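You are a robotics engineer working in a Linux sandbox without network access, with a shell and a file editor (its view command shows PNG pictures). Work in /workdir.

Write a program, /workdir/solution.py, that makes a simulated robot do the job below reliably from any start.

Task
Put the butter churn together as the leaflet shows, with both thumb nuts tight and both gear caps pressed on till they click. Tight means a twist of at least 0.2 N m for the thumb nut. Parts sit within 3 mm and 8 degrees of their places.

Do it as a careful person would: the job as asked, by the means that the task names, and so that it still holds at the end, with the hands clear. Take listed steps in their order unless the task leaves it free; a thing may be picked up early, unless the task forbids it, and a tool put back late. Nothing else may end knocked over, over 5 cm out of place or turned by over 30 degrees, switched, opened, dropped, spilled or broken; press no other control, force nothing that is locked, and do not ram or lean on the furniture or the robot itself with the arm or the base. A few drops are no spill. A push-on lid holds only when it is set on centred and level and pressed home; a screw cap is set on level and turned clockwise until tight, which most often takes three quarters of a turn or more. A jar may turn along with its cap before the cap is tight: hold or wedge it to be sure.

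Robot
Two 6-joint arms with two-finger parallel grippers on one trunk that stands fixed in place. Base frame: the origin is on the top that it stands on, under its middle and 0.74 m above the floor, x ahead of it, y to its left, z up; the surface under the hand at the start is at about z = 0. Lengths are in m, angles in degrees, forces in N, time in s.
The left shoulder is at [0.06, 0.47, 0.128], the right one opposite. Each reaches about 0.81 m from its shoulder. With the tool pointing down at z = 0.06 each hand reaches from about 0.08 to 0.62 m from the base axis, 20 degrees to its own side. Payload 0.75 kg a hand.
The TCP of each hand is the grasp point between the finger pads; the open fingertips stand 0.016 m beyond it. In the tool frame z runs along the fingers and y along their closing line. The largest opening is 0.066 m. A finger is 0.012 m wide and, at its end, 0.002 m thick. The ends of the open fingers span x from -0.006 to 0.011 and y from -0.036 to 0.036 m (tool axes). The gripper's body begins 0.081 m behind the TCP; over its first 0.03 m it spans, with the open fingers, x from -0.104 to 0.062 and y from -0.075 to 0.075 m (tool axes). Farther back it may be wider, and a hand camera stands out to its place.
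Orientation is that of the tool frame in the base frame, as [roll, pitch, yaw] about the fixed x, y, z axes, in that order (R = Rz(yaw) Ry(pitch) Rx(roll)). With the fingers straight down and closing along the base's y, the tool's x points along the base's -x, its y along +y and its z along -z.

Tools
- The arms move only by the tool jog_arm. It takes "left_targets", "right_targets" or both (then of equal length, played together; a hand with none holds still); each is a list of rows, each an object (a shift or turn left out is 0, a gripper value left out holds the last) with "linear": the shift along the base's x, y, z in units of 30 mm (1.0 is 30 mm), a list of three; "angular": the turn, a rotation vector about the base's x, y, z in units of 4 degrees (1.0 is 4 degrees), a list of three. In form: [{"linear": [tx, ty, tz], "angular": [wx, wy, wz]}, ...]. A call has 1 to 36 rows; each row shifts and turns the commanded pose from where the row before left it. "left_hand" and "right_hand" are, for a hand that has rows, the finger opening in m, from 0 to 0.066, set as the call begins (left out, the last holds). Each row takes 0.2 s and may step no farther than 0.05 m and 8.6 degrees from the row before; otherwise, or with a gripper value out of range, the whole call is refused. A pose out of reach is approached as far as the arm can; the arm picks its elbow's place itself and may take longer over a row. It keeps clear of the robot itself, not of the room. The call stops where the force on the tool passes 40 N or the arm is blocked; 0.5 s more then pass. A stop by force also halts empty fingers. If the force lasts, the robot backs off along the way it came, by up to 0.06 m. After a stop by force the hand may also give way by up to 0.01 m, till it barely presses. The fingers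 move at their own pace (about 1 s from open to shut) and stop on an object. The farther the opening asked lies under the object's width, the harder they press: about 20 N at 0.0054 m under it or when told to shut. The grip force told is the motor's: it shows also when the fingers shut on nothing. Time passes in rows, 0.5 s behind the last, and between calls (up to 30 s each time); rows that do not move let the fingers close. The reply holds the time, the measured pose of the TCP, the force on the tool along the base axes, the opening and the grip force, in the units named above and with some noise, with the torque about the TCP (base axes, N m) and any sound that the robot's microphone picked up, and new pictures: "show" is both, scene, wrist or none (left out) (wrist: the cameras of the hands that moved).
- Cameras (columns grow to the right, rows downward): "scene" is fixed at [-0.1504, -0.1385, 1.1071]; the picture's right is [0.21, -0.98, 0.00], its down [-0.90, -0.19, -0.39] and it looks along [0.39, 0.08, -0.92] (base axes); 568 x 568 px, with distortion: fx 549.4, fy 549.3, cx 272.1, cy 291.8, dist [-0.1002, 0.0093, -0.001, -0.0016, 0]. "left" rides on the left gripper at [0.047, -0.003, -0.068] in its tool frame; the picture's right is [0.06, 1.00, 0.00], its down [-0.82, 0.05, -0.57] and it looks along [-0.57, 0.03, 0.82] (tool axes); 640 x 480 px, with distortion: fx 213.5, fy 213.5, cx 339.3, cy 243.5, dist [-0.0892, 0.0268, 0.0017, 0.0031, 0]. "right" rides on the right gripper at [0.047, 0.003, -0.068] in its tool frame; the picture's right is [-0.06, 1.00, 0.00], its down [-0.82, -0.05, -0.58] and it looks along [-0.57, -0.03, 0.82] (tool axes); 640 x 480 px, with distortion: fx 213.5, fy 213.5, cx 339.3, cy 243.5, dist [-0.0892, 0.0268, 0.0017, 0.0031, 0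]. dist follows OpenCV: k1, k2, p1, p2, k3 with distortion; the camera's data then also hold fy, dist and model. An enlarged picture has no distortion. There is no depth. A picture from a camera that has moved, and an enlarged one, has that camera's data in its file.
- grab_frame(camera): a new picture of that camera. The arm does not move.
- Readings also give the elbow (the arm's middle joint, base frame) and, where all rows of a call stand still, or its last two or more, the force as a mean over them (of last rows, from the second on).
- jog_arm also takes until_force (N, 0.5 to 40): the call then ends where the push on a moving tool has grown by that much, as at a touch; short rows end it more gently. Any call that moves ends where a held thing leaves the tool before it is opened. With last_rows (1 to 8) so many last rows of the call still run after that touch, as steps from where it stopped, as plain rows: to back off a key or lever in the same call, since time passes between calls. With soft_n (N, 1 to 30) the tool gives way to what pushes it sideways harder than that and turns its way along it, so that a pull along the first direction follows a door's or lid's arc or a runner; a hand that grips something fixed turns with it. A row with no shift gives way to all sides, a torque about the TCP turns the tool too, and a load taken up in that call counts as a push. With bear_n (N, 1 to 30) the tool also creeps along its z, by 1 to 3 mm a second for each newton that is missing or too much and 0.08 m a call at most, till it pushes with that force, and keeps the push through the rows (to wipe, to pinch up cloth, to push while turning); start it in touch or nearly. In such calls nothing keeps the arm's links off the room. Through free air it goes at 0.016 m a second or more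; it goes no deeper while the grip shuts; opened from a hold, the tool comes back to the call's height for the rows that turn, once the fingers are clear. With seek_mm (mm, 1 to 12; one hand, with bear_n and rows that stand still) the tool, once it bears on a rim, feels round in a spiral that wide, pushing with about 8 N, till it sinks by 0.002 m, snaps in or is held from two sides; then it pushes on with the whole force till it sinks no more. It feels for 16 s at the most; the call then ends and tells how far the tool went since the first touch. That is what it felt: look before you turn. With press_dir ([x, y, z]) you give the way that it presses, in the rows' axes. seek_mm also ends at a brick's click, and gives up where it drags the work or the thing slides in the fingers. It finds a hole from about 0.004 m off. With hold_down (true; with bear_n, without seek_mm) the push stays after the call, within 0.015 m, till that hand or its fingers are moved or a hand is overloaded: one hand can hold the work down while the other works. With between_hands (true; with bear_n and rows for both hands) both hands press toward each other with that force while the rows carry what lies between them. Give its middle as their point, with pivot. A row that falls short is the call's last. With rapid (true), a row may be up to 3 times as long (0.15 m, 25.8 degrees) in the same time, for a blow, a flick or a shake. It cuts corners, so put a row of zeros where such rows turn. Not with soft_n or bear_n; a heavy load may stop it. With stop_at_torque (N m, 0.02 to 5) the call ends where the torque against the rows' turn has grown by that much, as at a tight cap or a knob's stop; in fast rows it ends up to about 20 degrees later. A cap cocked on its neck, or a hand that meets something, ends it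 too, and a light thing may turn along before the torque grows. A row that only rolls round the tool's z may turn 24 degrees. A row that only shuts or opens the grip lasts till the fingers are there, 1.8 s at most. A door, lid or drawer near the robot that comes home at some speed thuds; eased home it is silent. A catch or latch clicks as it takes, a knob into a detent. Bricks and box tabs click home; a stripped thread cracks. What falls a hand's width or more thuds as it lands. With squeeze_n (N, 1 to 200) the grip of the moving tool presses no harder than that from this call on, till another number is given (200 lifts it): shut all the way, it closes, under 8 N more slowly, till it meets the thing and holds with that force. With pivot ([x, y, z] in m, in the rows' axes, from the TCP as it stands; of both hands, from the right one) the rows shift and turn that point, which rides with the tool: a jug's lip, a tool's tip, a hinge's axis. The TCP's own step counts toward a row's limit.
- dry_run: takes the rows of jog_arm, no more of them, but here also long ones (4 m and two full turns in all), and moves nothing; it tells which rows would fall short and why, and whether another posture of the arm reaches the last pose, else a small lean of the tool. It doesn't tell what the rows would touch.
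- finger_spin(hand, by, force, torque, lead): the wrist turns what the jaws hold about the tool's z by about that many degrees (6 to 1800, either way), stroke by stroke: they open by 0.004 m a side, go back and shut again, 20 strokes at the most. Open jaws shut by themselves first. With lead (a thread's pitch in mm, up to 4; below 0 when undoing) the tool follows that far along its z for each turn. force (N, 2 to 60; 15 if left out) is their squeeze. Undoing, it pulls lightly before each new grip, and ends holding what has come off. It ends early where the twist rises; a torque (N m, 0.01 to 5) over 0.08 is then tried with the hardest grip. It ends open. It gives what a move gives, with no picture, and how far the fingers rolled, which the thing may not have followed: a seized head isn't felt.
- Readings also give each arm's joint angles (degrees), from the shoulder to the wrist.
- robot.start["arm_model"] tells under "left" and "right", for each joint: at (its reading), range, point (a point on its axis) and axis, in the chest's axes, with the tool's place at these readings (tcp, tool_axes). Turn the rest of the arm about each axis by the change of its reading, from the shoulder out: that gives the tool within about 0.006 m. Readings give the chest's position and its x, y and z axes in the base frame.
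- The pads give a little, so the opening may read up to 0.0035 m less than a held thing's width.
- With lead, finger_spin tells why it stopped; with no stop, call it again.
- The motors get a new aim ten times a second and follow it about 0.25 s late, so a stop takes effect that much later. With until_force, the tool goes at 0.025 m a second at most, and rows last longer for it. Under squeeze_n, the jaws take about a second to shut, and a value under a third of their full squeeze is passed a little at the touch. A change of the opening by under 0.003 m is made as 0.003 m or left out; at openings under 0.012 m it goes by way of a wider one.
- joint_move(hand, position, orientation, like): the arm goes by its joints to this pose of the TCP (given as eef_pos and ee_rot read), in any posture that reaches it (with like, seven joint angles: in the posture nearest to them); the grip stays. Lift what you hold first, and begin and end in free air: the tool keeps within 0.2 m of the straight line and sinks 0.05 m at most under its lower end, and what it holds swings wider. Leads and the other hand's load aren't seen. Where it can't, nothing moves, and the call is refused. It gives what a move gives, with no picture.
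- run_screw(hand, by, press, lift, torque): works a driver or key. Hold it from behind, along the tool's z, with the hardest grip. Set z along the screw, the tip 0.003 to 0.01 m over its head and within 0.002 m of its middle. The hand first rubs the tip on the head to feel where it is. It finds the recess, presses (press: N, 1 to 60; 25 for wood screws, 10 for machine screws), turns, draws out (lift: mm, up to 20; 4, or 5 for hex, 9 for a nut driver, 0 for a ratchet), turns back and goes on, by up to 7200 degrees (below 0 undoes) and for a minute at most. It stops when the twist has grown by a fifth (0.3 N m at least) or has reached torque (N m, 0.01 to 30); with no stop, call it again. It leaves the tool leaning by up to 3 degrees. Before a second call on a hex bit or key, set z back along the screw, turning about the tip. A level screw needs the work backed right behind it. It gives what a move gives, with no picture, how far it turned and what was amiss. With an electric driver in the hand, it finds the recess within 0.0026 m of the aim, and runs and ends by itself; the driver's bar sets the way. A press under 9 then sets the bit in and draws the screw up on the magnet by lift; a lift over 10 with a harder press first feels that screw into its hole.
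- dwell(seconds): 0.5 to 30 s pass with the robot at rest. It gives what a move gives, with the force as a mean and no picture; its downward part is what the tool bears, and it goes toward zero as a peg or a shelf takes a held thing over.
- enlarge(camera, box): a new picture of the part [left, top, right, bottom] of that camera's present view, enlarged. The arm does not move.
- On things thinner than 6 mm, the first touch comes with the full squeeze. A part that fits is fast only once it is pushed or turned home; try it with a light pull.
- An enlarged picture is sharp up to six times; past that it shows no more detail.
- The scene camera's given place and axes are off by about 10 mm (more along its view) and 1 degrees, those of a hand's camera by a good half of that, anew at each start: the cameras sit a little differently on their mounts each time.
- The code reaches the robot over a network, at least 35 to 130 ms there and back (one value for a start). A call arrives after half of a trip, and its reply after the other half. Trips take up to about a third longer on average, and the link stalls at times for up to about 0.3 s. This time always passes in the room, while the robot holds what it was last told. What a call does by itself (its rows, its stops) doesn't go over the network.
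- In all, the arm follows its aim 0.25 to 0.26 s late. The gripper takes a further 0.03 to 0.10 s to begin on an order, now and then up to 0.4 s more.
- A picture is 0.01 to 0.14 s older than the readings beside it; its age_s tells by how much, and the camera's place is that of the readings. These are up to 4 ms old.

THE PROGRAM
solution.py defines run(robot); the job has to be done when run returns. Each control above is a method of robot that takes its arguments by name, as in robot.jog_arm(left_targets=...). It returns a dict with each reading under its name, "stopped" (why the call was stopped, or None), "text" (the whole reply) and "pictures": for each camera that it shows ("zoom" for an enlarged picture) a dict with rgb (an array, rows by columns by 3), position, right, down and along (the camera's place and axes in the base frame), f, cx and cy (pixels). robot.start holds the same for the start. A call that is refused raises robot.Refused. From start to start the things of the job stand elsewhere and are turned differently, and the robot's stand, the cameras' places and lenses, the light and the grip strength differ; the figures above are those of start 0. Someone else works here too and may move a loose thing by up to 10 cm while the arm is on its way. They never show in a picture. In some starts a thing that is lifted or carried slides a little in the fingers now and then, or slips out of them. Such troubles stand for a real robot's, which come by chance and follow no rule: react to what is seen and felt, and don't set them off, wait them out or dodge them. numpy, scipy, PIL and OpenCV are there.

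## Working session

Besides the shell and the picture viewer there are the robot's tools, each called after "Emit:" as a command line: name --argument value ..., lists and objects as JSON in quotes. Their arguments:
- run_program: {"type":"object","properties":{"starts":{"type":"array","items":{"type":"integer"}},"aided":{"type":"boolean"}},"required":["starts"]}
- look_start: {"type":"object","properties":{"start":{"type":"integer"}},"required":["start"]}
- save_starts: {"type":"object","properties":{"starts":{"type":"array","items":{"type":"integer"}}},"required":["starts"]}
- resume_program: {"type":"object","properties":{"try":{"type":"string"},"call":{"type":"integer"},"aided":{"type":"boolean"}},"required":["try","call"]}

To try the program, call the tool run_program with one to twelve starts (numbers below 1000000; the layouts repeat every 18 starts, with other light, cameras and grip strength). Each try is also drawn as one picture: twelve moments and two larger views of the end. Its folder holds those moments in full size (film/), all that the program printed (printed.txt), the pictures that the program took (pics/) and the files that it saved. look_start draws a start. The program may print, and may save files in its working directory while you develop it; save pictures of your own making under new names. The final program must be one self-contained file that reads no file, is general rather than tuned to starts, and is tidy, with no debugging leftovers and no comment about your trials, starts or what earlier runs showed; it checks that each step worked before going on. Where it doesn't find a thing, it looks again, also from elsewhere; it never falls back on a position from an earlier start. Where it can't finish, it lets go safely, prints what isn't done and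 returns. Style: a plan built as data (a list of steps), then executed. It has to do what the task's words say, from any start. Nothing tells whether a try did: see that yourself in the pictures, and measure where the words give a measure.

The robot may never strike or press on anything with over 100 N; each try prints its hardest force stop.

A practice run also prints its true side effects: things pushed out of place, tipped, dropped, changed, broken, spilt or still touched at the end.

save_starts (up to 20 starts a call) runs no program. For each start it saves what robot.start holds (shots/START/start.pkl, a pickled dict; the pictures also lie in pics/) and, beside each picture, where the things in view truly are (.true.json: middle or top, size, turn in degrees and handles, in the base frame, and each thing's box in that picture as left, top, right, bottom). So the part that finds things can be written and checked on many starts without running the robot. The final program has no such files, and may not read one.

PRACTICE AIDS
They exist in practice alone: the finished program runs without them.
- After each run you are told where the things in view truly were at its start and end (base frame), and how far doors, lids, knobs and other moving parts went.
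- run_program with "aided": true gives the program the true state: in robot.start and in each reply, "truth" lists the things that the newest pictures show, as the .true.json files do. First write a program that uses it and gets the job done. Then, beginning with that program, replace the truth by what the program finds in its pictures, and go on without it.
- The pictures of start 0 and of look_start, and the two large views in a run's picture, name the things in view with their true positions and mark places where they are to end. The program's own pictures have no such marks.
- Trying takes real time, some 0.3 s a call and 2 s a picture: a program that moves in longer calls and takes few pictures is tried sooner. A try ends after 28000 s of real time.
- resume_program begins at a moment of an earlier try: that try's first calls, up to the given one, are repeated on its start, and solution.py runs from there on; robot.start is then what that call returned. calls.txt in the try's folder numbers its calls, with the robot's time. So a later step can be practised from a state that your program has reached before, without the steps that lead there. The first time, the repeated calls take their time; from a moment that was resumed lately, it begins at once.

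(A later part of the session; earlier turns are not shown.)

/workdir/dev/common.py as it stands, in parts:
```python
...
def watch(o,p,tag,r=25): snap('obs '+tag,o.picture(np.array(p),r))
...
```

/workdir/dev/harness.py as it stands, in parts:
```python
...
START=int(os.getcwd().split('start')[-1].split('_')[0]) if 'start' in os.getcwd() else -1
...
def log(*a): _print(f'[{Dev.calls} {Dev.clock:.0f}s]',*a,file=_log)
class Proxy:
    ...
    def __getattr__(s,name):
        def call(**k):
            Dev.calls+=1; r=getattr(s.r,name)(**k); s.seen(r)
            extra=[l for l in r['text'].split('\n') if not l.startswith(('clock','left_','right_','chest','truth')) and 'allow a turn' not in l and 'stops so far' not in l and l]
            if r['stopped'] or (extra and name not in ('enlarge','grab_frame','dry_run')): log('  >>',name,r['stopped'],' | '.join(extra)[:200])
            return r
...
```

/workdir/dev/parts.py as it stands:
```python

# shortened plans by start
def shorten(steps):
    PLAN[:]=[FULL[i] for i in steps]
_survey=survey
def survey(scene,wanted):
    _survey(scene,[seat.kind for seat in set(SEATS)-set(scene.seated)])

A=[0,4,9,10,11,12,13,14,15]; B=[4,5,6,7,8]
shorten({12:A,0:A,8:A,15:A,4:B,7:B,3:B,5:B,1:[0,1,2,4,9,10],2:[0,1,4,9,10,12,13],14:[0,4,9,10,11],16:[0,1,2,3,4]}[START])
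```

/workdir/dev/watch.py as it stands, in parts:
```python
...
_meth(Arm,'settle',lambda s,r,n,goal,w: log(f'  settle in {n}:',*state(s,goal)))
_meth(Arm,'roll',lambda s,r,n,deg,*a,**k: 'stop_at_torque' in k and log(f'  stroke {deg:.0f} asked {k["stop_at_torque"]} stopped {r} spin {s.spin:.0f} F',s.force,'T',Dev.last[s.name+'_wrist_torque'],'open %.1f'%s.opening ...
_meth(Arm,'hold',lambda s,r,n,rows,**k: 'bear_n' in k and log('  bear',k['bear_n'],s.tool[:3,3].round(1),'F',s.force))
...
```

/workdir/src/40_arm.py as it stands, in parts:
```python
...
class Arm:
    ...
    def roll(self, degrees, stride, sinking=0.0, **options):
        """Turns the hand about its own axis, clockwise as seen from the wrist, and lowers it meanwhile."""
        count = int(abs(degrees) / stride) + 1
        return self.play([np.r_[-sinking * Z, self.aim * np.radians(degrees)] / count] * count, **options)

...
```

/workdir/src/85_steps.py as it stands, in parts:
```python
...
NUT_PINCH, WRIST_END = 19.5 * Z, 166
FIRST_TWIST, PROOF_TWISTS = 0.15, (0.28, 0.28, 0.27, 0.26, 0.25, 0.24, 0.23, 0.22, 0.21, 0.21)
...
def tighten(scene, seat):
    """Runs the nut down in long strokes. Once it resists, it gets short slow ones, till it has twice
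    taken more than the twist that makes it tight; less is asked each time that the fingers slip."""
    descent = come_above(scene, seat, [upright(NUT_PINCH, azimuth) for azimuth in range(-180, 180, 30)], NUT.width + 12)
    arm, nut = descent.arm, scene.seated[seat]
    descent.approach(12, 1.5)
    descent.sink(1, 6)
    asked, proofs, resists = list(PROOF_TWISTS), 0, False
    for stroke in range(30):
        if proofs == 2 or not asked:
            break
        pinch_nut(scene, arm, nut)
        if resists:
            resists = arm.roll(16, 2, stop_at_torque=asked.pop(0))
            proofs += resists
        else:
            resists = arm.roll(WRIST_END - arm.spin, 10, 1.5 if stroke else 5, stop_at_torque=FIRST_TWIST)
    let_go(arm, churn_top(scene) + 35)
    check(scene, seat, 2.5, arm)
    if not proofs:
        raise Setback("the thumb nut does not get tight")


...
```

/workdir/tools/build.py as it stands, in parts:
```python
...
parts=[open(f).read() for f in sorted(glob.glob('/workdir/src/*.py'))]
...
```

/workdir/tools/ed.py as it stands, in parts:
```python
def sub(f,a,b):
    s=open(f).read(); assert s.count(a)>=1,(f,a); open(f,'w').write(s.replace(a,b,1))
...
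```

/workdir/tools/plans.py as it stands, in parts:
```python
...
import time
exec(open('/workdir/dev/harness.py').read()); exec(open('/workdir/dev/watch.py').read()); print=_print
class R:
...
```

```bash
cd /workdir; cat > /tmp/u.py <<'EOF'
exec(open('/workdir/tools/ed.py').read())
f='/workdir/src/85_steps.py'
sub(f,'''    taken more than the twist that makes it tight; less is asked each time that the fingers slip."""''','''    taken more than the twist that makes it tight; less is asked each time that the fingers slip.
    The wrist springs back after a stop, so the last stroke is made without one."""''')
sub(f,'''stop_at_torque=FIRST_TWIST)
    let_go''','''stop_at_torque=FIRST_TWIST)
    arm.roll(min(24, WRIST_END - arm.spin), 2)
    let_go''')
sub('/workdir/dev/watch.py',"lambda s,r,n,deg,*a,**k: 'stop_at_torque' in k and log(f'  stroke {deg:.0f} asked {k[\"stop_at_torque\"]}","lambda s,r,n,deg,*a,**k: deg>0 and log(f'  stroke {deg:.0f} asked {k.get(\"stop_at_torque\")}")
sub('/workdir/dev/harness.py',"if r['stopped'] or (extra and name not in ('enlarge','grab_frame','dry_run')):","if 'torque grew' not in (r['stopped'] or '') and (r['stopped'] or (extra and name not in ('enlarge','grab_frame','dry_run'))):")
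sub('/workdir/dev/parts.py',"0:A,","0:[0,4,5,6]+A[2:],")
EOF
python3 /tmp/u.py; python3 tools/mock.py 3 | grep -E "done|setback|Error|CRASH" | wc -l; python3 tools/build.py dev/harness.py dev/watch.py dev/short.py dev/parts.py dev/full.py
(while true; do echo "$(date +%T) $(free -m | awk '/Mem/{print $3}') $(uptime | sed 's/.*average://')"; sleep 30; done > /tmp/mem.log 2>&1 &) 
```

```text
16
built 2325 lines
```

Emit:
run_program --starts '[12,0,8,15,4,7,1,2,14,16]' --aided true

```text
start 12: the program ran to its end; ended at 758 s after 587 calls; force stops 0; side effects: none; picture: runs/025_start12/film.png
truly, at the start (base frame, m): churn stand middle [0.268, 0.01, 0.072], turned -90.0 degrees; dasher shaft middle [0.347, 0.372, 0.081], turned -84.0 degrees; churn paddle middle [0.215, 0.338, 0.023], turned -84.0 degrees; churn paddle middle [0.308, 0.204, 0.023], turned -148.0 degrees; paddle spacer middle [0.113, 0.211, 0.007], turned -170.0 degrees; churn lid middle [0.354, -0.211, 0.031], turned 92.0 degrees; shaft bushing middle [0.16, 0.095, 0.008], turned -112.0 degrees; small gear middle [0.327, -0.472, 0.006], turned 38.0 degrees; crank wheel middle [0.11, -0.162, 0.023], turned 125.0 degrees; gear cap middle [0.378, 0.303, 0.019], turned 143.0 degrees; thumb nut middle [0.228, -0.384, 0.019], turned 91.0 degrees; gear cap middle [0.376, 0.055, 0.007], turned -112.0 degrees; thumb nut middle [0.255, -0.315, 0.019], turned 108.0 degrees; dasher board middle [0.281, 0.281, 0.018], turned -84.0 degrees; lid board middle [0.298, -0.256, 0.006], turned -87.0 degrees; churn leaflet middle [0.568, 0.002, 0.133], turned -91.0 degrees
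truly, at the end (base frame, m): churn stand middle [0.268, 0.01, 0.072], turned -90.0 degrees; dasher shaft middle [0.268, 0.009, 0.091], turned -89.0 degrees; churn paddle middle [0.215, 0.338, 0.023], turned -84.0 degrees; churn paddle middle [0.308, 0.204, 0.023], turned -148.0 degrees; paddle spacer middle [0.113, 0.211, 0.007], turned -170.0 degrees; churn lid middle [0.269, 0.009, 0.137], turned -90.0 degrees; shaft bushing middle [0.268, 0.009, 0.126], turned -35.0 degrees; small gear middle [0.268, 0.009, 0.14], turned 90.0 degrees; crank wheel middle [0.324, 0.009, 0.158], turned -90.0 degrees; gear cap middle [0.324, 0.008, 0.155], turned 102.0 degrees; thumb nut middle [0.228, -0.384, 0.019], turned 91.0 degrees; gear cap middle [0.268, 0.009, 0.155], turned -47.0 degrees; thumb nut middle [0.255, -0.315, 0.019], turned 108.0 degrees; blue t-shirt middle [0.288, -0.616, 0.028], its own corners (two of the hem, then the upper outer ends) [[0.225, -0.598, 0.002], [0.254, -0.685, 0.002], [0.284, -0.712, 0.001], [0.244, -0.534, 0.001]], the middle of its top edge [0.388, -0.637, 0.002], 20% lying open; napkin middle [0.333, 0.66, 0.022], its own corners [[0.332, 0.554, 0.001], [0.273, 0.622, 0.001], [0.4, 0.739, 0.001], [0.357, 0.665, 0.043]], 23% lying open; sachet middle [0.088, -0.62, 0.011], turned -90.0 degrees
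317s setback (set the small gear onto the shaft): a part slipped out of the right hand
end 757.6 s 587 calls

start 0: the program ran to its end; ended at 914 s after 726 calls; force stops 0; side effects: none; picture: runs/025_start0/film.png
truly, at the start (base frame, m): churn stand middle [0.27, 0.002, 0.072], turned -81.0 degrees; dasher shaft middle [0.363, 0.37, 0.081], turned -90.0 degrees; churn paddle middle [0.228, 0.348, 0.023], turned -90.0 degrees; churn paddle middle [0.243, 0.194, 0.023], turned -140.0 degrees; paddle spacer middle [0.148, 0.175, 0.007], turned 23.0 degrees; churn lid middle [0.373, -0.265, 0.031], turned -90.0 degrees; shaft bushing middle [0.149, 0.253, 0.008], turned -172.0 degrees; small gear middle [0.287, -0.478, 0.006], turned -156.0 degrees; crank wheel middle [0.126, -0.208, 0.029], turned 130.0 degrees; gear cap middle [0.405, 0.142, 0.007], turned -63.0 degrees; thumb nut middle [0.107, -0.344, 0.007], turned 23.0 degrees; gear cap middle [0.395, 0.432, 0.007], turned 152.0 degrees; thumb nut middle [0.232, -0.181, 0.019], turned -153.0 degrees; dasher board middle [0.288, 0.285, 0.018], turned -90.0 degrees; churn leaflet middle [0.558, 0.012, 0.133], turned -90.0 degrees; lid board middle [0.308, -0.265, 0.006], turned -90.0 degrees
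truly, at the end (base frame, m): churn stand middle [0.27, 0.003, 0.072], turned -81.0 degrees; dasher shaft middle [0.27, 0.002, 0.091], turned 179.0 degrees; churn paddle middle [0.225, 0.351, 0.023], turned -90.0 degrees; churn paddle middle [0.241, 0.197, 0.023], turned -140.0 degrees; paddle spacer middle [0.148, 0.175, 0.007], turned 23.0 degrees; churn lid middle [0.271, 0.002, 0.137], turned -81.0 degrees; shaft bushing middle [0.27, 0.002, 0.126], turned 68.0 degrees; small gear middle [0.27, 0.002, 0.14], turned -3.0 degrees; crank wheel middle [0.326, 0.01, 0.158], turned -77.0 degrees; gear cap middle [0.27, 0.002, 0.155], turned -65.0 degrees; thumb nut middle [0.107, -0.344, 0.007], turned 23.0 degrees; gear cap middle [0.325, 0.01, 0.155], turned 158.0 degrees; thumb nut middle [0.258, 0.08, 0.133], turned -149.0 degrees; blue t-shirt middle [0.288, -0.616, 0.028], its own corners (two of the hem, then the upper outer ends) [[0.225, -0.598, 0.002], [0.254, -0.685, 0.002], [0.284, -0.712, 0.001], [0.244, -0.534, 0.001]], the middle of its top edge [0.388, -0.637, 0.002], 20% lying open; napkin middle [0.333, 0.66, 0.022], its own corners [[0.331, 0.554, 0.001], [0.273, 0.622, 0.001], [0.399, 0.739, 0.001], [0.357, 0.665, 0.043]], 23% lying open; sachet middle [0.088, -0.62, 0.011], turned -90.0 degrees
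end 914.0 s 726 calls

start 8: the program ran to its end; ended at 691 s after 525 calls; force stops 0; side effects: none; picture: runs/025_start8/film.png
truly, at the start (base frame, m): churn stand middle [0.318, -0.04, 0.072], turned -90.0 degrees; dasher shaft middle [0.399, 0.33, 0.081], turned -92.0 degrees; churn paddle middle [0.263, 0.314, 0.023], turned -92.0 degrees; churn paddle middle [0.258, 0.188, 0.023], turned -92.0 degrees; paddle spacer middle [0.205, 0.07, 0.007], turned 173.0 degrees; churn lid middle [0.445, -0.346, 0.031], turned 178.0 degrees; shaft bushing middle [0.185, 0.18, 0.008], turned 7.0 degrees; small gear middle [0.085, -0.289, 0.006], turned -67.0 degrees; crank wheel middle [0.193, -0.22, 0.031], turned 154.0 degrees; gear cap middle [0.451, 0.192, 0.007], turned 149.0 degrees; thumb nut middle [0.363, -0.167, 0.007], turned 97.0 degrees; gear cap middle [0.419, 0.04, 0.007], turned 156.0 degrees; thumb nut middle [0.18, -0.118, 0.007], turned -13.0 degrees; dasher board middle [0.32, 0.248, 0.018], turned -92.0 degrees; churn leaflet middle [0.608, -0.011, 0.133], turned -91.0 degrees; lid board middle [0.358, -0.315, 0.006], turned -90.0 degrees
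truly, at the end (base frame, m): churn stand middle [0.318, -0.04, 0.072], turned -90.0 degrees; dasher shaft middle [0.318, -0.04, 0.091], turned -148.0 degrees; churn paddle middle [0.262, 0.314, 0.023], turned -92.0 degrees; churn paddle middle [0.257, 0.188, 0.023], turned -92.0 degrees; paddle spacer middle [0.205, 0.07, 0.007], turned 173.0 degrees; churn lid middle [0.319, -0.04, 0.137], turned -90.0 degrees; shaft bushing middle [0.318, -0.04, 0.126], turned -35.0 degrees; small gear middle [0.318, -0.04, 0.14], turned -151.0 degrees; crank wheel middle [0.374, -0.04, 0.158], turned -90.0 degrees; gear cap middle [0.451, 0.192, 0.007], turned 149.0 degrees; thumb nut middle [0.363, -0.167, 0.007], turned 97.0 degrees; gear cap middle [0.318, -0.04, 0.155], turned -158.0 degrees; thumb nut middle [0.18, -0.118, 0.007], turned -13.0 degrees; blue t-shirt middle [0.338, -0.666, 0.028], its own corners (two of the hem, then the upper outer ends) [[0.275, -0.648, 0.002], [0.304, -0.735, 0.002], [0.334, -0.762, 0.001], [0.294, -0.584, 0.001]], the middle of its top edge [0.438, -0.687, 0.002], 20% lying open; napkin middle [0.383, 0.61, 0.022], its own corners [[0.381, 0.504, 0.001], [0.323, 0.572, 0.001], [0.449, 0.689, 0.001], [0.407, 0.615, 0.043]], 23% lying open; sachet middle [0.138, -0.67, 0.011], turned -90.0 degrees
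594s setback (set the other gear cap onto the axle): no hand can bring the gear cap to its place
616s setback (set the other gear cap onto the axle): the gear cap is not where it was seen
687s setback (set the other gear cap onto the axle): the gear cap is not where it was seen
691s not done: set the other gear cap onto the axle
end 691.2 s 525 calls

start 15: the program ran to its end; ended at 876 s after 704 calls; force stops 0; side effects: churn cap is still touched; picture: runs/025_start15/film.png
truly, at the start (base frame, m): churn stand middle [0.274, -0.056, 0.072], turned -85.0 degrees; dasher shaft middle [0.358, 0.305, 0.081], turned -91.0 degrees; churn paddle middle [0.222, 0.285, 0.023], turned -91.0 degrees; churn paddle middle [0.097, 0.145, 0.011], turned 40.0 degrees; paddle spacer middle [0.312, 0.184, 0.019], turned 34.0 degrees; churn lid middle [0.404, -0.379, 0.031], turned -10.0 degrees; shaft bushing middle [0.262, 0.098, 0.02], turned -84.0 degrees; small gear middle [0.29, -0.239, 0.018], turned -5.0 degrees; crank wheel middle [0.209, -0.498, 0.023], turned -119.0 degrees; gear cap middle [0.389, 0.237, 0.019], turned 62.0 degrees; thumb nut middle [0.261, -0.329, 0.019], turned 75.0 degrees; gear cap middle [0.381, 0.078, 0.008], turned 177.0 degrees; thumb nut middle [0.396, -0.207, 0.019], turned 107.0 degrees; dasher board middle [0.282, 0.221, 0.018], turned -91.0 degrees; lid board middle [0.308, -0.315, 0.006], turned -90.0 degrees; churn leaflet middle [0.575, -0.052, 0.133], turned -91.0 degrees
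truly, at the end (base frame, m): churn stand middle [0.274, -0.056, 0.072], turned -85.0 degrees; dasher shaft middle [0.274, -0.057, 0.091], turned -174.0 degrees; churn paddle middle [0.22, 0.287, 0.023], turned -90.0 degrees; churn paddle middle [0.097, 0.145, 0.011], turned 40.0 degrees; paddle spacer middle [0.311, 0.187, 0.019], turned 35.0 degrees; churn lid middle [0.274, -0.056, 0.137], turned -86.0 degrees; shaft bushing middle [0.274, -0.057, 0.126], turned -53.0 degrees; small gear middle [0.274, -0.057, 0.14], turned 96.0 degrees; crank wheel middle [0.329, -0.052, 0.158], turned -86.0 degrees; gear cap middle [0.274, -0.057, 0.155], turned 25.0 degrees; thumb nut middle [0.261, -0.329, 0.019], turned 75.0 degrees; gear cap middle [0.135, 0.039, 0.114], turned 137.0 degrees; thumb nut middle [0.396, -0.207, 0.019], turned 107.0 degrees; napkin middle [0.333, 0.61, 0.022], its own corners [[0.332, 0.504, 0.001], [0.273, 0.572, 0.001], [0.4, 0.689, 0.001], [0.357, 0.615, 0.043]], 23% lying open; dasher board middle [0.28, 0.224, 0.018], turned -90.0 degrees; lid board middle [0.308, -0.315, 0.006], turned -90.0 degrees
488s setback (set a gear cap onto the shaft): the gear cap sits askew in the fingers
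866s setback (set the other gear cap onto the axle): the right arm has no free way
868s setback (set the other gear cap onto the axle): the right arm has no free way
870s setback (set the other gear cap onto the axle): the right arm has no free way
876s not done: set the other gear cap onto the axle
end 875.9 s 704 calls

start 4: the program ran to its end; ended at 848 s after 665 calls; force stops 0; side effects: none; picture: runs/025_start4/film.png
truly, at the start (base frame, m): churn stand middle [0.318, -0.14, 0.072], turned -90.0 degrees; dasher shaft middle [0.401, 0.234, 0.081], turned -85.0 degrees; churn paddle middle [0.269, 0.199, 0.023], turned -85.0 degrees; churn paddle middle [0.17, 0.056, 0.011], turned 62.0 degrees; paddle spacer middle [0.2, -0.037, 0.007], turned 8.0 degrees; churn lid middle [0.423, -0.415, 0.031], turned -90.0 degrees; shaft bushing middle [0.348, 0.245, 0.02], turned 37.0 degrees; small gear middle [0.385, -0.574, 0.006], turned 126.0 degrees; crank wheel middle [0.275, -0.306, 0.035], turned -96.0 degrees; gear cap middle [0.403, 0.187, 0.019], turned -126.0 degrees; thumb nut middle [0.209, -0.487, 0.012], turned 111.0 degrees; gear cap middle [0.448, -0.059, 0.007], turned -178.0 degrees; thumb nut middle [0.318, -0.407, 0.019], turned -49.0 degrees; dasher board middle [0.335, 0.142, 0.018], turned -85.0 degrees; churn leaflet middle [0.626, -0.165, 0.133], turned -90.0 degrees; lid board middle [0.358, -0.415, 0.006], turned -90.0 degrees
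truly, at the end (base frame, m): churn stand middle [0.308, -0.143, 0.072], turned -90.0 degrees; dasher shaft middle [0.401, 0.234, 0.081], turned -85.0 degrees; churn paddle middle [0.269, 0.199, 0.023], turned -85.0 degrees; churn paddle middle [0.17, 0.056, 0.011], turned 62.0 degrees; paddle spacer middle [0.2, -0.037, 0.007], turned 8.0 degrees; churn lid middle [0.308, -0.142, 0.137], turned -90.0 degrees; shaft bushing middle [0.348, 0.245, 0.02], turned 37.0 degrees; small gear middle [0.385, -0.574, 0.006], turned 126.0 degrees; crank wheel middle [0.275, -0.306, 0.035], turned -96.0 degrees; gear cap middle [0.403, 0.187, 0.019], turned -126.0 degrees; thumb nut middle [0.308, -0.221, 0.133], turned 34.0 degrees; gear cap middle [0.448, -0.059, 0.007], turned -178.0 degrees; thumb nut middle [0.308, -0.065, 0.133], turned -8.0 degrees; napkin middle [0.383, 0.51, 0.022], its own corners [[0.382, 0.404, 0.001], [0.323, 0.472, 0.001], [0.449, 0.589, 0.001], [0.407, 0.515, 0.043]], 23% lying open; lid board middle [0.358, -0.415, 0.006], turned -90.0 degrees; blue t-shirt middle [0.338, -0.766, 0.028], its own corners (two of the hem, then the upper outer ends) [[0.275, -0.748, 0.002], [0.304, -0.835, 0.002], [0.334, -0.862, 0.001], [0.294, -0.684, 0.001]], the middle of its top edge [0.438, -0.787, 0.002], 20% lying open
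705s setback (tighten the right thumb nut): the thumb nut does not get tight
end 848.2 s 665 calls

start 7: the program ran to its end; ended at 804 s after 489 calls; force stops 0; side effects: none; picture: runs/025_start7/film.png
truly, at the start (base frame, m): churn stand middle [0.313, -0.148, 0.072], turned -91.0 degrees; dasher shaft middle [0.413, 0.22, 0.081], turned -90.0 degrees; churn paddle middle [0.278, 0.198, 0.023], turned -90.0 degrees; churn paddle middle [0.338, 0.041, 0.023], turned 177.0 degrees; paddle spacer middle [0.187, 0.193, 0.007], turned 43.0 degrees; churn lid middle [0.457, -0.492, 0.031], turned -115.0 degrees; shaft bushing middle [0.372, 0.179, 0.02], turned -21.0 degrees; small gear middle [0.195, -0.597, 0.006], turned -81.0 degrees; crank wheel middle [0.281, -0.429, 0.035], turned -17.0 degrees; gear cap middle [0.483, -0.071, 0.007], turned 122.0 degrees; thumb nut middle [0.315, -0.277, 0.013], turned -127.0 degrees; gear cap middle [0.482, -0.035, 0.007], turned 163.0 degrees; thumb nut middle [0.186, -0.318, 0.007], turned 76.0 degrees; dasher board middle [0.338, 0.135, 0.018], turned -90.0 degrees; churn leaflet middle [0.618, -0.135, 0.133], turned -90.0 degrees; lid board middle [0.358, -0.415, 0.006], turned -90.0 degrees
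truly, at the end (base frame, m): churn stand middle [0.309, -0.146, 0.072], turned -90.0 degrees; dasher shaft middle [0.413, 0.22, 0.081], turned -90.0 degrees; churn paddle middle [0.278, 0.198, 0.023], turned -90.0 degrees; churn paddle middle [0.338, 0.041, 0.023], turned 177.0 degrees; paddle spacer middle [0.187, 0.193, 0.007], turned 43.0 degrees; churn lid middle [0.31, -0.146, 0.137], turned -90.0 degrees; shaft bushing middle [0.372, 0.179, 0.02], turned -21.0 degrees; small gear middle [0.195, -0.597, 0.006], turned -81.0 degrees; crank wheel middle [0.281, -0.429, 0.035], turned -17.0 degrees; gear cap middle [0.483, -0.071, 0.007], turned 122.0 degrees; thumb nut middle [0.315, -0.277, 0.013], turned -127.0 degrees; gear cap middle [0.482, -0.035, 0.007], turned 163.0 degrees; thumb nut middle [0.309, -0.068, 0.133], turned 101.0 degrees; napkin middle [0.383, 0.51, 0.022], its own corners [[0.382, 0.404, 0.001], [0.323, 0.472, 0.001], [0.449, 0.589, 0.001], [0.407, 0.515, 0.043]], 23% lying open; lid board middle [0.358, -0.415, 0.006], turned -90.0 degrees; blue t-shirt middle [0.338, -0.766, 0.028], its own corners (two of the hem, then the upper outer ends) [[0.275, -0.748, 0.002], [0.304, -0.835, 0.002], [0.334, -0.862, 0.001], [0.294, -0.684, 0.001]], the middle of its top edge [0.438, -0.787, 0.002], 20% lying open
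97s setback (set the lid onto the posts): the stand is not where it was
254s setback (set a thumb nut onto the left post): the thumb nut is not where it was seen
330s setback (set a thumb nut onto the left post): the thumb nut is not where it was seen
629s setback (set the other thumb nut onto the right post): the thumb nut is not where it was seen
729s setback (set the other thumb nut onto the right post): the fingers met something beside the thumb nut
791s setback (set the other thumb nut onto the right post): the thumb nut is not in the fingers
804s not done: set the other thumb nut onto the right post
end 804.0 s 489 calls

start 1: the program ran to its end; ended at 310 s after 209 calls; force stops 0; side effects: none; picture: runs/025_start1/film.png
truly, at the start (base frame, m): churn stand middle [0.325, -0.051, 0.072], turned -86.0 degrees; dasher shaft middle [0.413, 0.32, 0.081], turned -90.0 degrees; churn paddle middle [0.278, 0.298, 0.023], turned -90.0 degrees; churn paddle middle [0.205, 0.177, 0.02], turned 67.0 degrees; paddle spacer middle [0.328, 0.094, 0.012], turned 2.0 degrees; churn lid middle [0.419, -0.336, 0.031], turned -89.0 degrees; shaft bushing middle [0.387, 0.246, 0.02], turned 159.0 degrees; small gear middle [0.451, -0.054, 0.006], turned 40.0 degrees; crank wheel middle [0.219, -0.491, 0.031], turned -148.0 degrees; gear cap middle [0.477, 0.396, 0.007], turned 162.0 degrees; thumb nut middle [0.34, -0.215, 0.019], turned 81.0 degrees; gear cap middle [0.452, 0.269, 0.019], turned 93.0 degrees; thumb nut middle [0.36, -0.484, 0.007], turned 39.0 degrees; dasher board middle [0.338, 0.235, 0.018], turned -90.0 degrees; churn leaflet middle [0.621, -0.059, 0.133], turned -92.0 degrees; lid board middle [0.355, -0.338, 0.006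], turned -89.0 degrees
truly, at the end (base frame, m): churn stand middle [0.325, -0.051, 0.072], turned -86.0 degrees; dasher shaft middle [0.423, -0.036, 0.007], turned -12.0 degrees; churn paddle middle [0.277, 0.298, 0.023], turned -90.0 degrees; churn paddle middle [0.205, 0.177, 0.02], turned 67.0 degrees; paddle spacer middle [0.35, 0.068, 0.007], turned 24.0 degrees; churn lid middle [0.419, -0.336, 0.031], turned -89.0 degrees; shaft bushing middle [0.386, 0.247, 0.02], turned 159.0 degrees; small gear middle [0.451, -0.054, 0.006], turned 40.0 degrees; crank wheel middle [0.219, -0.491, 0.031], turned -148.0 degrees; gear cap middle [0.477, 0.396, 0.007], turned 162.0 degrees; thumb nut middle [0.34, -0.215, 0.019], turned 81.0 degrees; gear cap middle [0.451, 0.27, 0.019], turned 93.0 degrees; thumb nut middle [0.36, -0.484, 0.007], turned 39.0 degrees; blue t-shirt middle [0.338, -0.666, 0.028], its own corners (two of the hem, then the upper outer ends) [[0.275, -0.648, 0.002], [0.304, -0.735, 0.002], [0.334, -0.762, 0.001], [0.294, -0.584, 0.001]], the middle of its top edge [0.438, -0.687, 0.002], 20% lying open; sachet middle [0.138, -0.67, 0.011], turned -90.0 degrees; napkin middle [0.383, 0.61, 0.022], its own corners [[0.381, 0.504, 0.001], [0.323, 0.572, 0.001], [0.449, 0.689, 0.001], [0.407, 0.615, 0.043]], 23% lying open
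102s setback (stand the shaft in the jar's bearing): a part slipped out of the left hand
205s setback (stand the shaft in the jar's bearing): the shaft sits askew in the fingers
303s setback (stand the shaft in the jar's bearing): the shaft is not on its seat
310s not done: stand the shaft in the jar's bearing
end 310.1 s 209 calls

start 2: the program ran to its end; ended at 547 s after 471 calls; force stops 0; side effects: none; picture: runs/025_start2/film.png
truly, at the start (base frame, m): churn stand middle [0.325, -0.052, 0.072], turned -80.0 degrees; dasher shaft middle [0.388, 0.329, 0.081], turned -86.0 degrees; churn paddle middle [0.255, 0.298, 0.023], turned -86.0 degrees; churn paddle middle [0.223, 0.167, 0.023], turned 169.0 degrees; paddle spacer middle [0.34, 0.283, 0.019], turned -43.0 degrees; churn lid middle [0.423, -0.315, 0.031], turned -90.0 degrees; shaft bushing middle [0.369, 0.193, 0.02], turned 130.0 degrees; small gear middle [0.234, -0.5, 0.006], turned -171.0 degrees; crank wheel middle [0.242, -0.251, 0.035], turned -112.0 degrees; gear cap middle [0.429, 0.148, 0.019], turned 97.0 degrees; thumb nut middle [0.166, -0.151, 0.007], turned 124.0 degrees; gear cap middle [0.472, 0.355, 0.008], turned -92.0 degrees; thumb nut middle [0.207, -0.435, 0.01], turned -135.0 degrees; dasher board middle [0.319, 0.24, 0.018], turned -86.0 degrees; lid board middle [0.358, -0.315, 0.006], turned -90.0 degrees; churn leaflet middle [0.626, -0.017, 0.133], turned -91.0 degrees
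truly, at the end (base frame, m): churn stand middle [0.325, -0.052, 0.072], turned -80.0 degrees; dasher shaft middle [0.325, -0.052, 0.091], turned -77.0 degrees; churn paddle middle [0.255, 0.298, 0.023], turned -86.0 degrees; churn paddle middle [0.325, -0.052, 0.061], turned -77.0 degrees; paddle spacer middle [0.34, 0.283, 0.019], turned -42.0 degrees; churn lid middle [0.325, -0.051, 0.137], turned -80.0 degrees; shaft bushing middle [0.325, -0.052, 0.126], turned 157.0 degrees; small gear middle [0.325, -0.052, 0.14], turned -77.0 degrees; crank wheel middle [0.242, -0.251, 0.035], turned -112.0 degrees; gear cap middle [0.325, -0.052, 0.155], turned 62.0 degrees; thumb nut middle [0.166, -0.151, 0.007], turned 124.0 degrees; gear cap middle [0.472, 0.355, 0.008], turned -92.0 degrees; thumb nut middle [0.207, -0.435, 0.01], turned -135.0 degrees; blue t-shirt middle [0.338, -0.666, 0.028], its own corners (two of the hem, then the upper outer ends) [[0.275, -0.648, 0.002], [0.304, -0.735, 0.002], [0.334, -0.762, 0.001], [0.294, -0.584, 0.001]], the middle of its top edge [0.438, -0.687, 0.002], 20% lying open; napkin middle [0.383, 0.61, 0.022], its own corners [[0.381, 0.504, 0.001], [0.323, 0.572, 0.001], [0.449, 0.689, 0.001], [0.407, 0.615, 0.043]], 23% lying open; sachet middle [0.138, -0.67, 0.011], turned -90.0 degrees
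end 547.1 s 471 calls

start 14: the program ran to its end; ended at 501 s after 352 calls; force stops 0; side effects: none; picture: runs/025_start14/film.png
truly, at the start (base frame, m): churn stand middle [0.318, -0.24, 0.072], turned -90.0 degrees; dasher shaft middle [0.394, 0.112, 0.081], turned -88.0 degrees; churn paddle middle [0.26, 0.086, 0.023], turned -88.0 degrees; churn paddle middle [0.21, -0.048, 0.023], turned 97.0 degrees; paddle spacer middle [0.211, -0.183, 0.007], turned -24.0 degrees; churn lid middle [0.423, -0.515, 0.031], turned -90.0 degrees; shaft bushing middle [0.368, -0.021, 0.02], turned 169.0 degrees; small gear middle [0.426, -0.376, 0.014], turned -51.0 degrees; crank wheel middle [0.156, -0.624, 0.023], turned 61.0 degrees; gear cap middle [0.49, 0.038, 0.007], turned 97.0 degrees; thumb nut middle [0.257, -0.545, 0.019], turned 160.0 degrees; gear cap middle [0.43, -0.139, 0.007], turned 170.0 degrees; thumb nut middle [0.192, -0.349, 0.007], turned -104.0 degrees; napkin middle [0.383, 0.41, 0.022], its own corners [[0.382, 0.304, 0.001], [0.323, 0.372, 0.001], [0.45, 0.489, 0.001], [0.407, 0.415, 0.043]], 23% lying open; lid board middle [0.358, -0.515, 0.006], turned -90.0 degrees; churn leaflet middle [0.603, -0.24, 0.133], turned -90.0 degrees
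truly, at the end (base frame, m): churn stand middle [0.317, -0.24, 0.072], turned -90.0 degrees; dasher shaft middle [0.317, -0.24, 0.091], turned -178.0 degrees; churn paddle middle [0.26, 0.086, 0.023], turned -88.0 degrees; churn paddle middle [0.21, -0.048, 0.023], turned 97.0 degrees; paddle spacer middle [0.211, -0.183, 0.007], turned -24.0 degrees; churn lid middle [0.317, -0.24, 0.137], turned -90.0 degrees; shaft bushing middle [0.317, -0.24, 0.126], turned 167.0 degrees; small gear middle [0.426, -0.376, 0.014], turned -52.0 degrees; crank wheel middle [0.156, -0.624, 0.023], turned 61.0 degrees; gear cap middle [0.49, 0.038, 0.007], turned 97.0 degrees; thumb nut middle [0.257, -0.545, 0.019], turned 160.0 degrees; gear cap middle [0.43, -0.139, 0.007], turned 170.0 degrees; thumb nut middle [0.192, -0.349, 0.007], turned -104.0 degrees; lid board middle [0.358, -0.515, 0.006], turned -90.0 degrees; napkin middle [0.383, 0.41, 0.022], its own corners [[0.382, 0.304, 0.001], [0.323, 0.372, 0.001], [0.45, 0.489, 0.001], [0.407, 0.415, 0.043]], 23% lying open; blue t-shirt middle [0.338, -0.866, 0.028], its own corners (two of the hem, then the upper outer ends) [[0.275, -0.848, 0.002], [0.304, -0.935, 0.002], [0.334, -0.962, 0.001], [0.294, -0.784, 0.001]], the middle of its top edge [0.438, -0.887, 0.002], 20% lying open
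242s setback (slide the bushing into the lid): the bushing is not in the fingers
258s setback (slide the bushing into the lid): the left arm was stopped: stopped in row 8 (left hand): the arm was blocked (upper arm on something outside); the commanded pose is now the measured one
405s setback (set the small gear onto the shaft): the small gear is not where it was seen
483s setback (set the small gear onto the shaft): the small gear is not where it was seen
499s setback (set the small gear onto the shaft): the left arm was stopped: stopped in row 8 (left hand): the arm was blocked (upper arm on something outside); the commanded pose is now the measured one
501s not done: set the small gear onto the shaft
end 501.2 s 352 calls

start 16: the program ran to its end; ended at 440 s after 364 calls; force stops 0; side effects: none; picture: runs/025_start16/film.png
truly, at the start (base frame, m): churn stand middle [0.303, -0.047, 0.072], turned -77.0 degrees; dasher shaft middle [0.402, 0.326, 0.081], turned -91.0 degrees; churn paddle middle [0.267, 0.307, 0.023], turned -91.0 degrees; churn paddle middle [0.187, 0.162, 0.019], turned 38.0 degrees; paddle spacer middle [0.364, 0.347, 0.019], turned -151.0 degrees; churn lid middle [0.451, -0.417, 0.031], turned -156.0 degrees; shaft bushing middle [0.33, 0.196, 0.02], turned -91.0 degrees; small gear middle [0.126, -0.12, 0.006], turned -179.0 degrees; crank wheel middle [0.244, -0.369, 0.035], turned -123.0 degrees; gear cap middle [0.403, 0.283, 0.019], turned 60.0 degrees; thumb nut middle [0.203, -0.468, 0.007], turned -3.0 degrees; gear cap middle [0.484, 0.327, 0.007], turned 66.0 degrees; thumb nut middle [0.41, -0.203, 0.019], turned -107.0 degrees; dasher board middle [0.326, 0.243, 0.018], turned -91.0 degrees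; churn leaflet middle [0.621, -0.031, 0.133], turned -90.0 degrees; lid board middle [0.358, -0.315, 0.006], turned -90.0 degrees
truly, at the end (base frame, m): churn stand middle [0.303, -0.047, 0.072], turned -77.0 degrees; dasher shaft middle [0.303, -0.047, 0.091], turned -175.0 degrees; churn paddle middle [0.303, -0.047, 0.061], turned -85.0 degrees; churn paddle middle [0.187, 0.162, 0.019], turned 38.0 degrees; paddle spacer middle [0.303, -0.048, 0.079], turned -158.0 degrees; churn lid middle [0.451, -0.417, 0.031], turned -156.0 degrees; shaft bushing middle [0.33, 0.196, 0.02], turned -91.0 degrees; small gear middle [0.126, -0.12, 0.006], turned -179.0 degrees; crank wheel middle [0.244, -0.369, 0.035], turned -123.0 degrees; gear cap middle [0.403, 0.283, 0.019], turned 60.0 degrees; thumb nut middle [0.203, -0.468, 0.007], turned -3.0 degrees; gear cap middle [0.484, 0.327, 0.007], turned 66.0 degrees; thumb nut middle [0.41, -0.203, 0.019], turned -107.0 degrees; blue t-shirt middle [0.338, -0.666, 0.028], its own corners (two of the hem, then the upper outer ends) [[0.275, -0.648, 0.002], [0.304, -0.735, 0.002], [0.334, -0.762, 0.001], [0.294, -0.584, 0.001]], the middle of its top edge [0.438, -0.687, 0.002], 20% lying open; napkin middle [0.383, 0.61, 0.022], its own corners [[0.381, 0.504, 0.001], [0.323, 0.572, 0.001], [0.449, 0.689, 0.001], [0.407, 0.615, 0.043]], 23% lying open; sachet middle [0.138, -0.67, 0.011], turned -90.0 degrees
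146s setback (slide a paddle onto the shaft): the paddle is not where it was seen
371s setback (slide the other paddle onto the shaft): the paddle is not where it was seen
410s setback (slide the other paddle onto the shaft): no hand gets to the paddle
410s setback (slide the other paddle onto the shaft): no hand gets to the paddle
440s not done: slide the other paddle onto the shaft
end 440.1 s 364 calls
```

```bash
cd /workdir; sort -k2 -n /tmp/mem.log | tail -1; sed -n '5p;20p;40p;60p' /tmp/mem.log; cat > tools/lg.sh <<'EOF'
#!/bin/bash
# lg.sh RUN START from to [width]
awk -v a=$3 -v b=$4 '{n=substr($1,2)+0; if (n>=a && n<=b) print}' /workdir/runs/$1_start$2/log.txt | sed -E 's/  +/ /g; s/\[ /[/g; s/ \]/]/g; s/\[( ?[a-z]+:[0-9.]+ ?)+\] [0-9.]+s//' | grep -v CHECKP | cut -c1-${5:-190}
EOF
chmod +x tools/lg.sh; tools/lg.sh 025 12 240 600 | grep -v "load \|fit "
```

```text
00:10:46 2445  7.04, 2.56, 2.38
00:09:15 1810  0.94, 0.47, 1.76
00:16:46 1852  0.78, 1.79, 2.16
00:26:47 1290  0.54, 0.82, 1.49
00:36:47 369  0.26, 0.38, 0.95
[240 299s] WAY small gear [334. -473. 6.] right cost 8.4 jaws 50 pick az -7 slant 10 slack 23 | end az 45 slant 10 slack 17 at [273. 10. 136.] 0.4s
[246 307s] approach 13.6 in 5: off [-0.5 -0. 13.9] F [0.3 -0.1 0.3] rot [0.2 -0. 0.] open 50.0
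[249 309s] sink -0.2 True in 3: off [0.7 0.3 -0.6] F [1.3 -1.3 0.9] rot [0. 0. -0.1] open 50.0 behind 1.2
[254 317s] >> jog_arm stopped in row 17 (right hand): the held thing left the tool; the commanded pose is now the measured one heard: thud | stopped in row 17 (right hand): the held thing le
[254 317s] ## setback (set the small gear onto the shaft): a part slipped out of the right hand
[286 354s] calib 0.84 [array([1.1, 0. , -0.4, -2.7, -0.6, 0.1]), array([0.9, 0.7, -1. , -2.2, -0.9, -3.3])] 3s
[286 354s] things stand [273. 9. 71.] | lid [273. 8. 139.] | shing [272. 9. 127.] | shaft [273. 9. 91.] | wheel [115. -164. 24.] | r cap [381. 302. 20.] | r cap [380. 54. 6.] | pacer [116. 2
[286 354s] STEP 10 set the small gear onto the shaft
[286 354s] WAY small gear [322. -183. 20.] right cost 8.7 jaws 50 pick az 32 slant 16 slack 24 | end az 45 slant 10 slack 17 at [273. 9. 135.] 0.4s
[291 384s] loose small gear s=0.86 n=326 d= [-0.1 0.1 -1.8 6.2 2.8 89.7] mid [322.8 -182.1 18.2] yaw 167 tilt 0 TRUE [317. -181. 18.] foot 12 yaw 77 tilt 0 
[291 384s] WAY small gear [323. -182. 18.] right cost 8.2 jaws 50 pick az 32 slant 10 slack 32 | end az 45 slant 10 slack 17 at [273. 9. 135.] 0.4s
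[299 395s] approach 13.6 in 7: off [-0.4 0.1 13.9] F [-1.1 -0.5 0.9] rot [0.2 0.1 -0.2] open 50.0
[302 398s] sink -0.2 True in 3: off [0.5 0.6 -1.4] F [0.3 -0.1 0.3] rot [-0. 0.2 0.] open 50.0 behind 0.0
[339 433s] approach 25.4 in 25: off [-0.1 0.5 24.5] F [0.6 -0.2 -0.8] rot [-0.1 -0.1 -0.] open 32.7
[343 436s] sink 17.4 True in 4: off [-0.8 0.8 17.6] F [1.3 1.3 0.] rot [-0. 0.1 0.1] open 32.7 behind 0.5
[353 444s] sink -1.5 False in 10: off [-0.2 -0.5 0.4] F [0.4 2. 7.6] rot [0.5 -0.4 0.1] open 32.7 behind 8.8
[361 450s] INSPECT small gear height 0.8 miss [0.5 -0.6 0.8] TRUE [268. 10. 140.] foot 134 yaw 91 tilt 1 TRUE [268. 10. 72.] foot 0 yaw -90 tilt 0
[361 450s] ## done: set the small gear onto the shaft
[361 450s] STEP 11 set the crank wheel onto the lid's axle
[361 450s] WAY crank wheel [115. -164. 24.] right cost 9.8 jaws 34 pick az -145 slant 10 slack 39 | end az -0 slant 10 slack 12 at [327. 7. 137.] 0.6s
[366 463s] loose crank wheel s=0.69 n=442 d= [2.1 -1.5 0.7 0.2 -0.1 0.2] mid [114.9 -161.7 24.3] yaw 125 tilt 1 TRUE [110. -162. 23.] foot 0 yaw 125 tilt 0 
[366 463s] WAY crank wheel [115. -162. 24.] right cost 9.9 jaws 34 pick az -145 slant 11 slack 39 | end az -0 slant 10 slack 12 at [327. 7. 137.] 0.6s
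[373 473s] approach 23.9 in 6: off [-0.1 -0.7 23.1] F [-0.8 -1. 1.] rot [-0.1 0.1 0.2] open 33.6
[377 476s] sink -0.2 True in 4: off [0.4 -1.5 -1.4] F [-0.7 -1.2 0.7] rot [-0.3 -0. 0.1] open 33.6 behind 0.0
[396 500s] approach 26.8 in 6: off [0.2 -0.5 24.7] F [-2.2 -4. -1.7] rot [-0.4 0.1 0.] open 16.3
[399 502s] sink 18.8 True in 3: off [1.2 1.1 19.2] F [1.6 1.7 0.8] rot [-0.3 0. 0.] open 16.3 behind 0.3
[403 506s] sink -1.5 True in 4: off [0.4 0.5 -1.4] F [3.2 6.4 1.2] rot [0. 0.2 0.] open 16.3 behind 1.5
[406 510s] >> jog_arm None right hand out of reach, approached as far as the arm can: row 8 (row 8: the arm is stretched; short by 0.005 m and 0.0 degrees)
[411 513s] INSPECT crank wheel height 0.3 miss [-0.3 -0.2 0.3] TRUE [324. 8. 158.] foot 135 yaw -90 tilt 0 TRUE [268. 10. 72.] foot 0 yaw -90 tilt 0
[411 513s] ## done: set the crank wheel onto the lid's axle
[411 513s] STEP 12 set a gear cap onto the shaft
[411 513s] WAY gear cap [380. 54. 6.] left cost 20.7 jaws 33 pick az 76 slant 30 slack 29 | end az 75 slant 30 slack 28 at [272. 8. 148.] 6.2s
[417 538s] loose gear cap s=0.60 n=214 d= [0.2 -0.6 2.7 -0.7 -0.9 -20.7] mid [380.6 53.5 8.8] yaw -20 tilt 1 TRUE [376. 55. 7.] foot 0 yaw -112 tilt 0 
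[417 538s] WAY gear cap [381. 53. 9.] left cost 18.6 jaws 33 pick az -135 slant 31 slack 20 | end az -60 slant 30 slack 31 at [272. 8. 148.] 4.6s
[424 556s] approach 15.6 in 5: off [0. 0.7 16.7] F [1.3 -1.5 0.5] rot [0.2 0.3 0.1] open 33.1
[429 560s] sink -0.2 True in 5: off [0.9 0.6 -1.5] F [0.4 0.1 1.3] rot [0. -0.3 0.3] open 33.1 behind 4.1
[452 588s] approach 12.0 in 11: off [0. 0.7 12.6] F [0.4 -0.6 -0.2] rot [-0.3 0. 0.1] open 16.1
[460 594s] sink 4.0 True in 8: off [0.6 -0.3 2.2] F [-0.2 0.5 1.4] rot [0.2 0.1 0.1] open 16.1 behind 2.1
[463 596s] >> jog_arm None heard: snap
[463 596s] sink -1.5 False in 3: off [1.4 -2.4 0.2] F [-0.5 0.4 9.9] rot [-0.8 -0.5 0.2] open 16.1 behind 7.8
[471 606s] INSPECT gear cap height 0.3 miss [-0. -0.2 0.3] TRUE [268. 10. 155.] foot 148 yaw -47 tilt 0 TRUE [268. 10. 72.] foot 0 yaw -90 tilt 0
[471 606s] ## done: set a gear cap onto the shaft
[471 606s] STEP 13 press the shaft's cap home
[487 623s] approach 4.0 in 15: off [-0.7 -0. 4.6] F [0.3 0.9 -0.6] rot [-0. 0. -0.1] open 0.0
[492 627s] sink -7.0 False in 5: off [-0.3 -1. 0.6] F [1.3 -2.1 6.6] rot [-0.5 -0.2 0.] open 0.0 behind 7.7
[493 630s] bear 12 [273.5 5.4 180.3] F [0.2 -1.8 13.4]
[494 634s] bear 20 [274.7 4.5 180.6] F [-1.1 1.3 21.3]
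[495 637s] bear 30 [274.6 4.2 180.6] F [-3. 5.2 31.3]
[508 653s] INSPECT gear cap height 0.4 miss [-0. -0.2 0.4] TRUE [268. 10. 155.] foot 148 yaw -47 tilt 0 TRUE [268. 10. 72.] foot 0 yaw -90 tilt 0
[508 653s] ## done: press the shaft's cap home
[508 653s] STEP 14 set the other gear cap onto the axle
[508 653s] WAY gear cap [381. 302. 20.] left cost 7.9 jaws 33 pick az -30 slant 10 slack 29 | end az -59 slant 10 slack 14 at [328. 9. 149.] 0.9s
[513 664s] loose gear cap s=0.62 n=215 d= [1.2 0.2 0.3 0.5 -0.6 16.1] mid [381.8 302. 20.] yaw 16 tilt 0 TRUE [378. 303. 19.] foot 12 yaw 143 tilt 0 
[513 664s] WAY gear cap [382. 302. 20.] left cost 7.8 jaws 33 pick az -30 slant 10 slack 29 | end az -59 slant 10 slack 14 at [328. 9. 149.] 0.9s
[518 671s] approach 15.5 in 4: off [-0.6 0.2 16.] F [0. 0.9 0.8] rot [0.1 0.3 0.] open 33.1
[521 673s] sink -0.2 True in 3: off [-0.2 -0. -0.7] F [-0.8 0.1 0.3] rot [-0. -0.1 0.1] open 33.1 behind 0.9
[538 694s] approach 12.0 in 5: off [0.1 0.5 15.2] F [-0.7 1.6 -2.2] rot [-0. -0.1 0.1] open 15.8
[549 703s] sink 4.0 True in 11: off [0.2 0.8 4.3] F [-0.5 2.1 -0.9] rot [0.2 -0.1 0.] open 15.8 behind 4.8
[551 704s] sink -1.5 False in 2: off [0.9 -0.5 1.7] F [0.6 0.8 9.4] rot [-0.3 -0.4 0.1] open 15.8 behind 7.8
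[559 714s] INSPECT gear cap height 1.6 miss [-0.4 -0.1 1.6] TRUE [322. 10. 156.] foot 149 yaw 102 tilt 0 TRUE [268. 10. 72.] foot 0 yaw -90 tilt 0
[559 714s] ## done: set the other gear cap onto the axle
[559 714s] STEP 15 press the axle's cap home
[565 721s] approach 4.0 in 5: off [-0.8 -0. 5.1] F [0. 1.2 -1.6] rot [-0.1 0. 0.3] open 0.0
[570 725s] sink -7.0 False in 5: off [0.2 -0.7 1.2] F [-0.3 0.1 4.3] rot [-0.4 -0.3 -0.1] open 0.0 behind 7.8
[571 729s] >> jog_arm None heard: snap
[571 729s] bear 12 [327.5 8.4 180.6] F [-3.1 1.9 12.9]
[572 732s] bear 20 [327.6 8.6 180.7] F [-4.2 5.6 21.4]
[573 736s] bear 30 [335.5 9. 181.1] F [-3.9 8.7 32.2]
[586 750s] INSPECT gear cap height 0.5 miss [0.4 -0.4 0.5] TRUE [324. 8. 155.] foot 148 yaw 102 tilt 0 TRUE [268. 10. 72.] foot 0 yaw -90 tilt 0
[586 750s] ## done: press the axle's cap home
```

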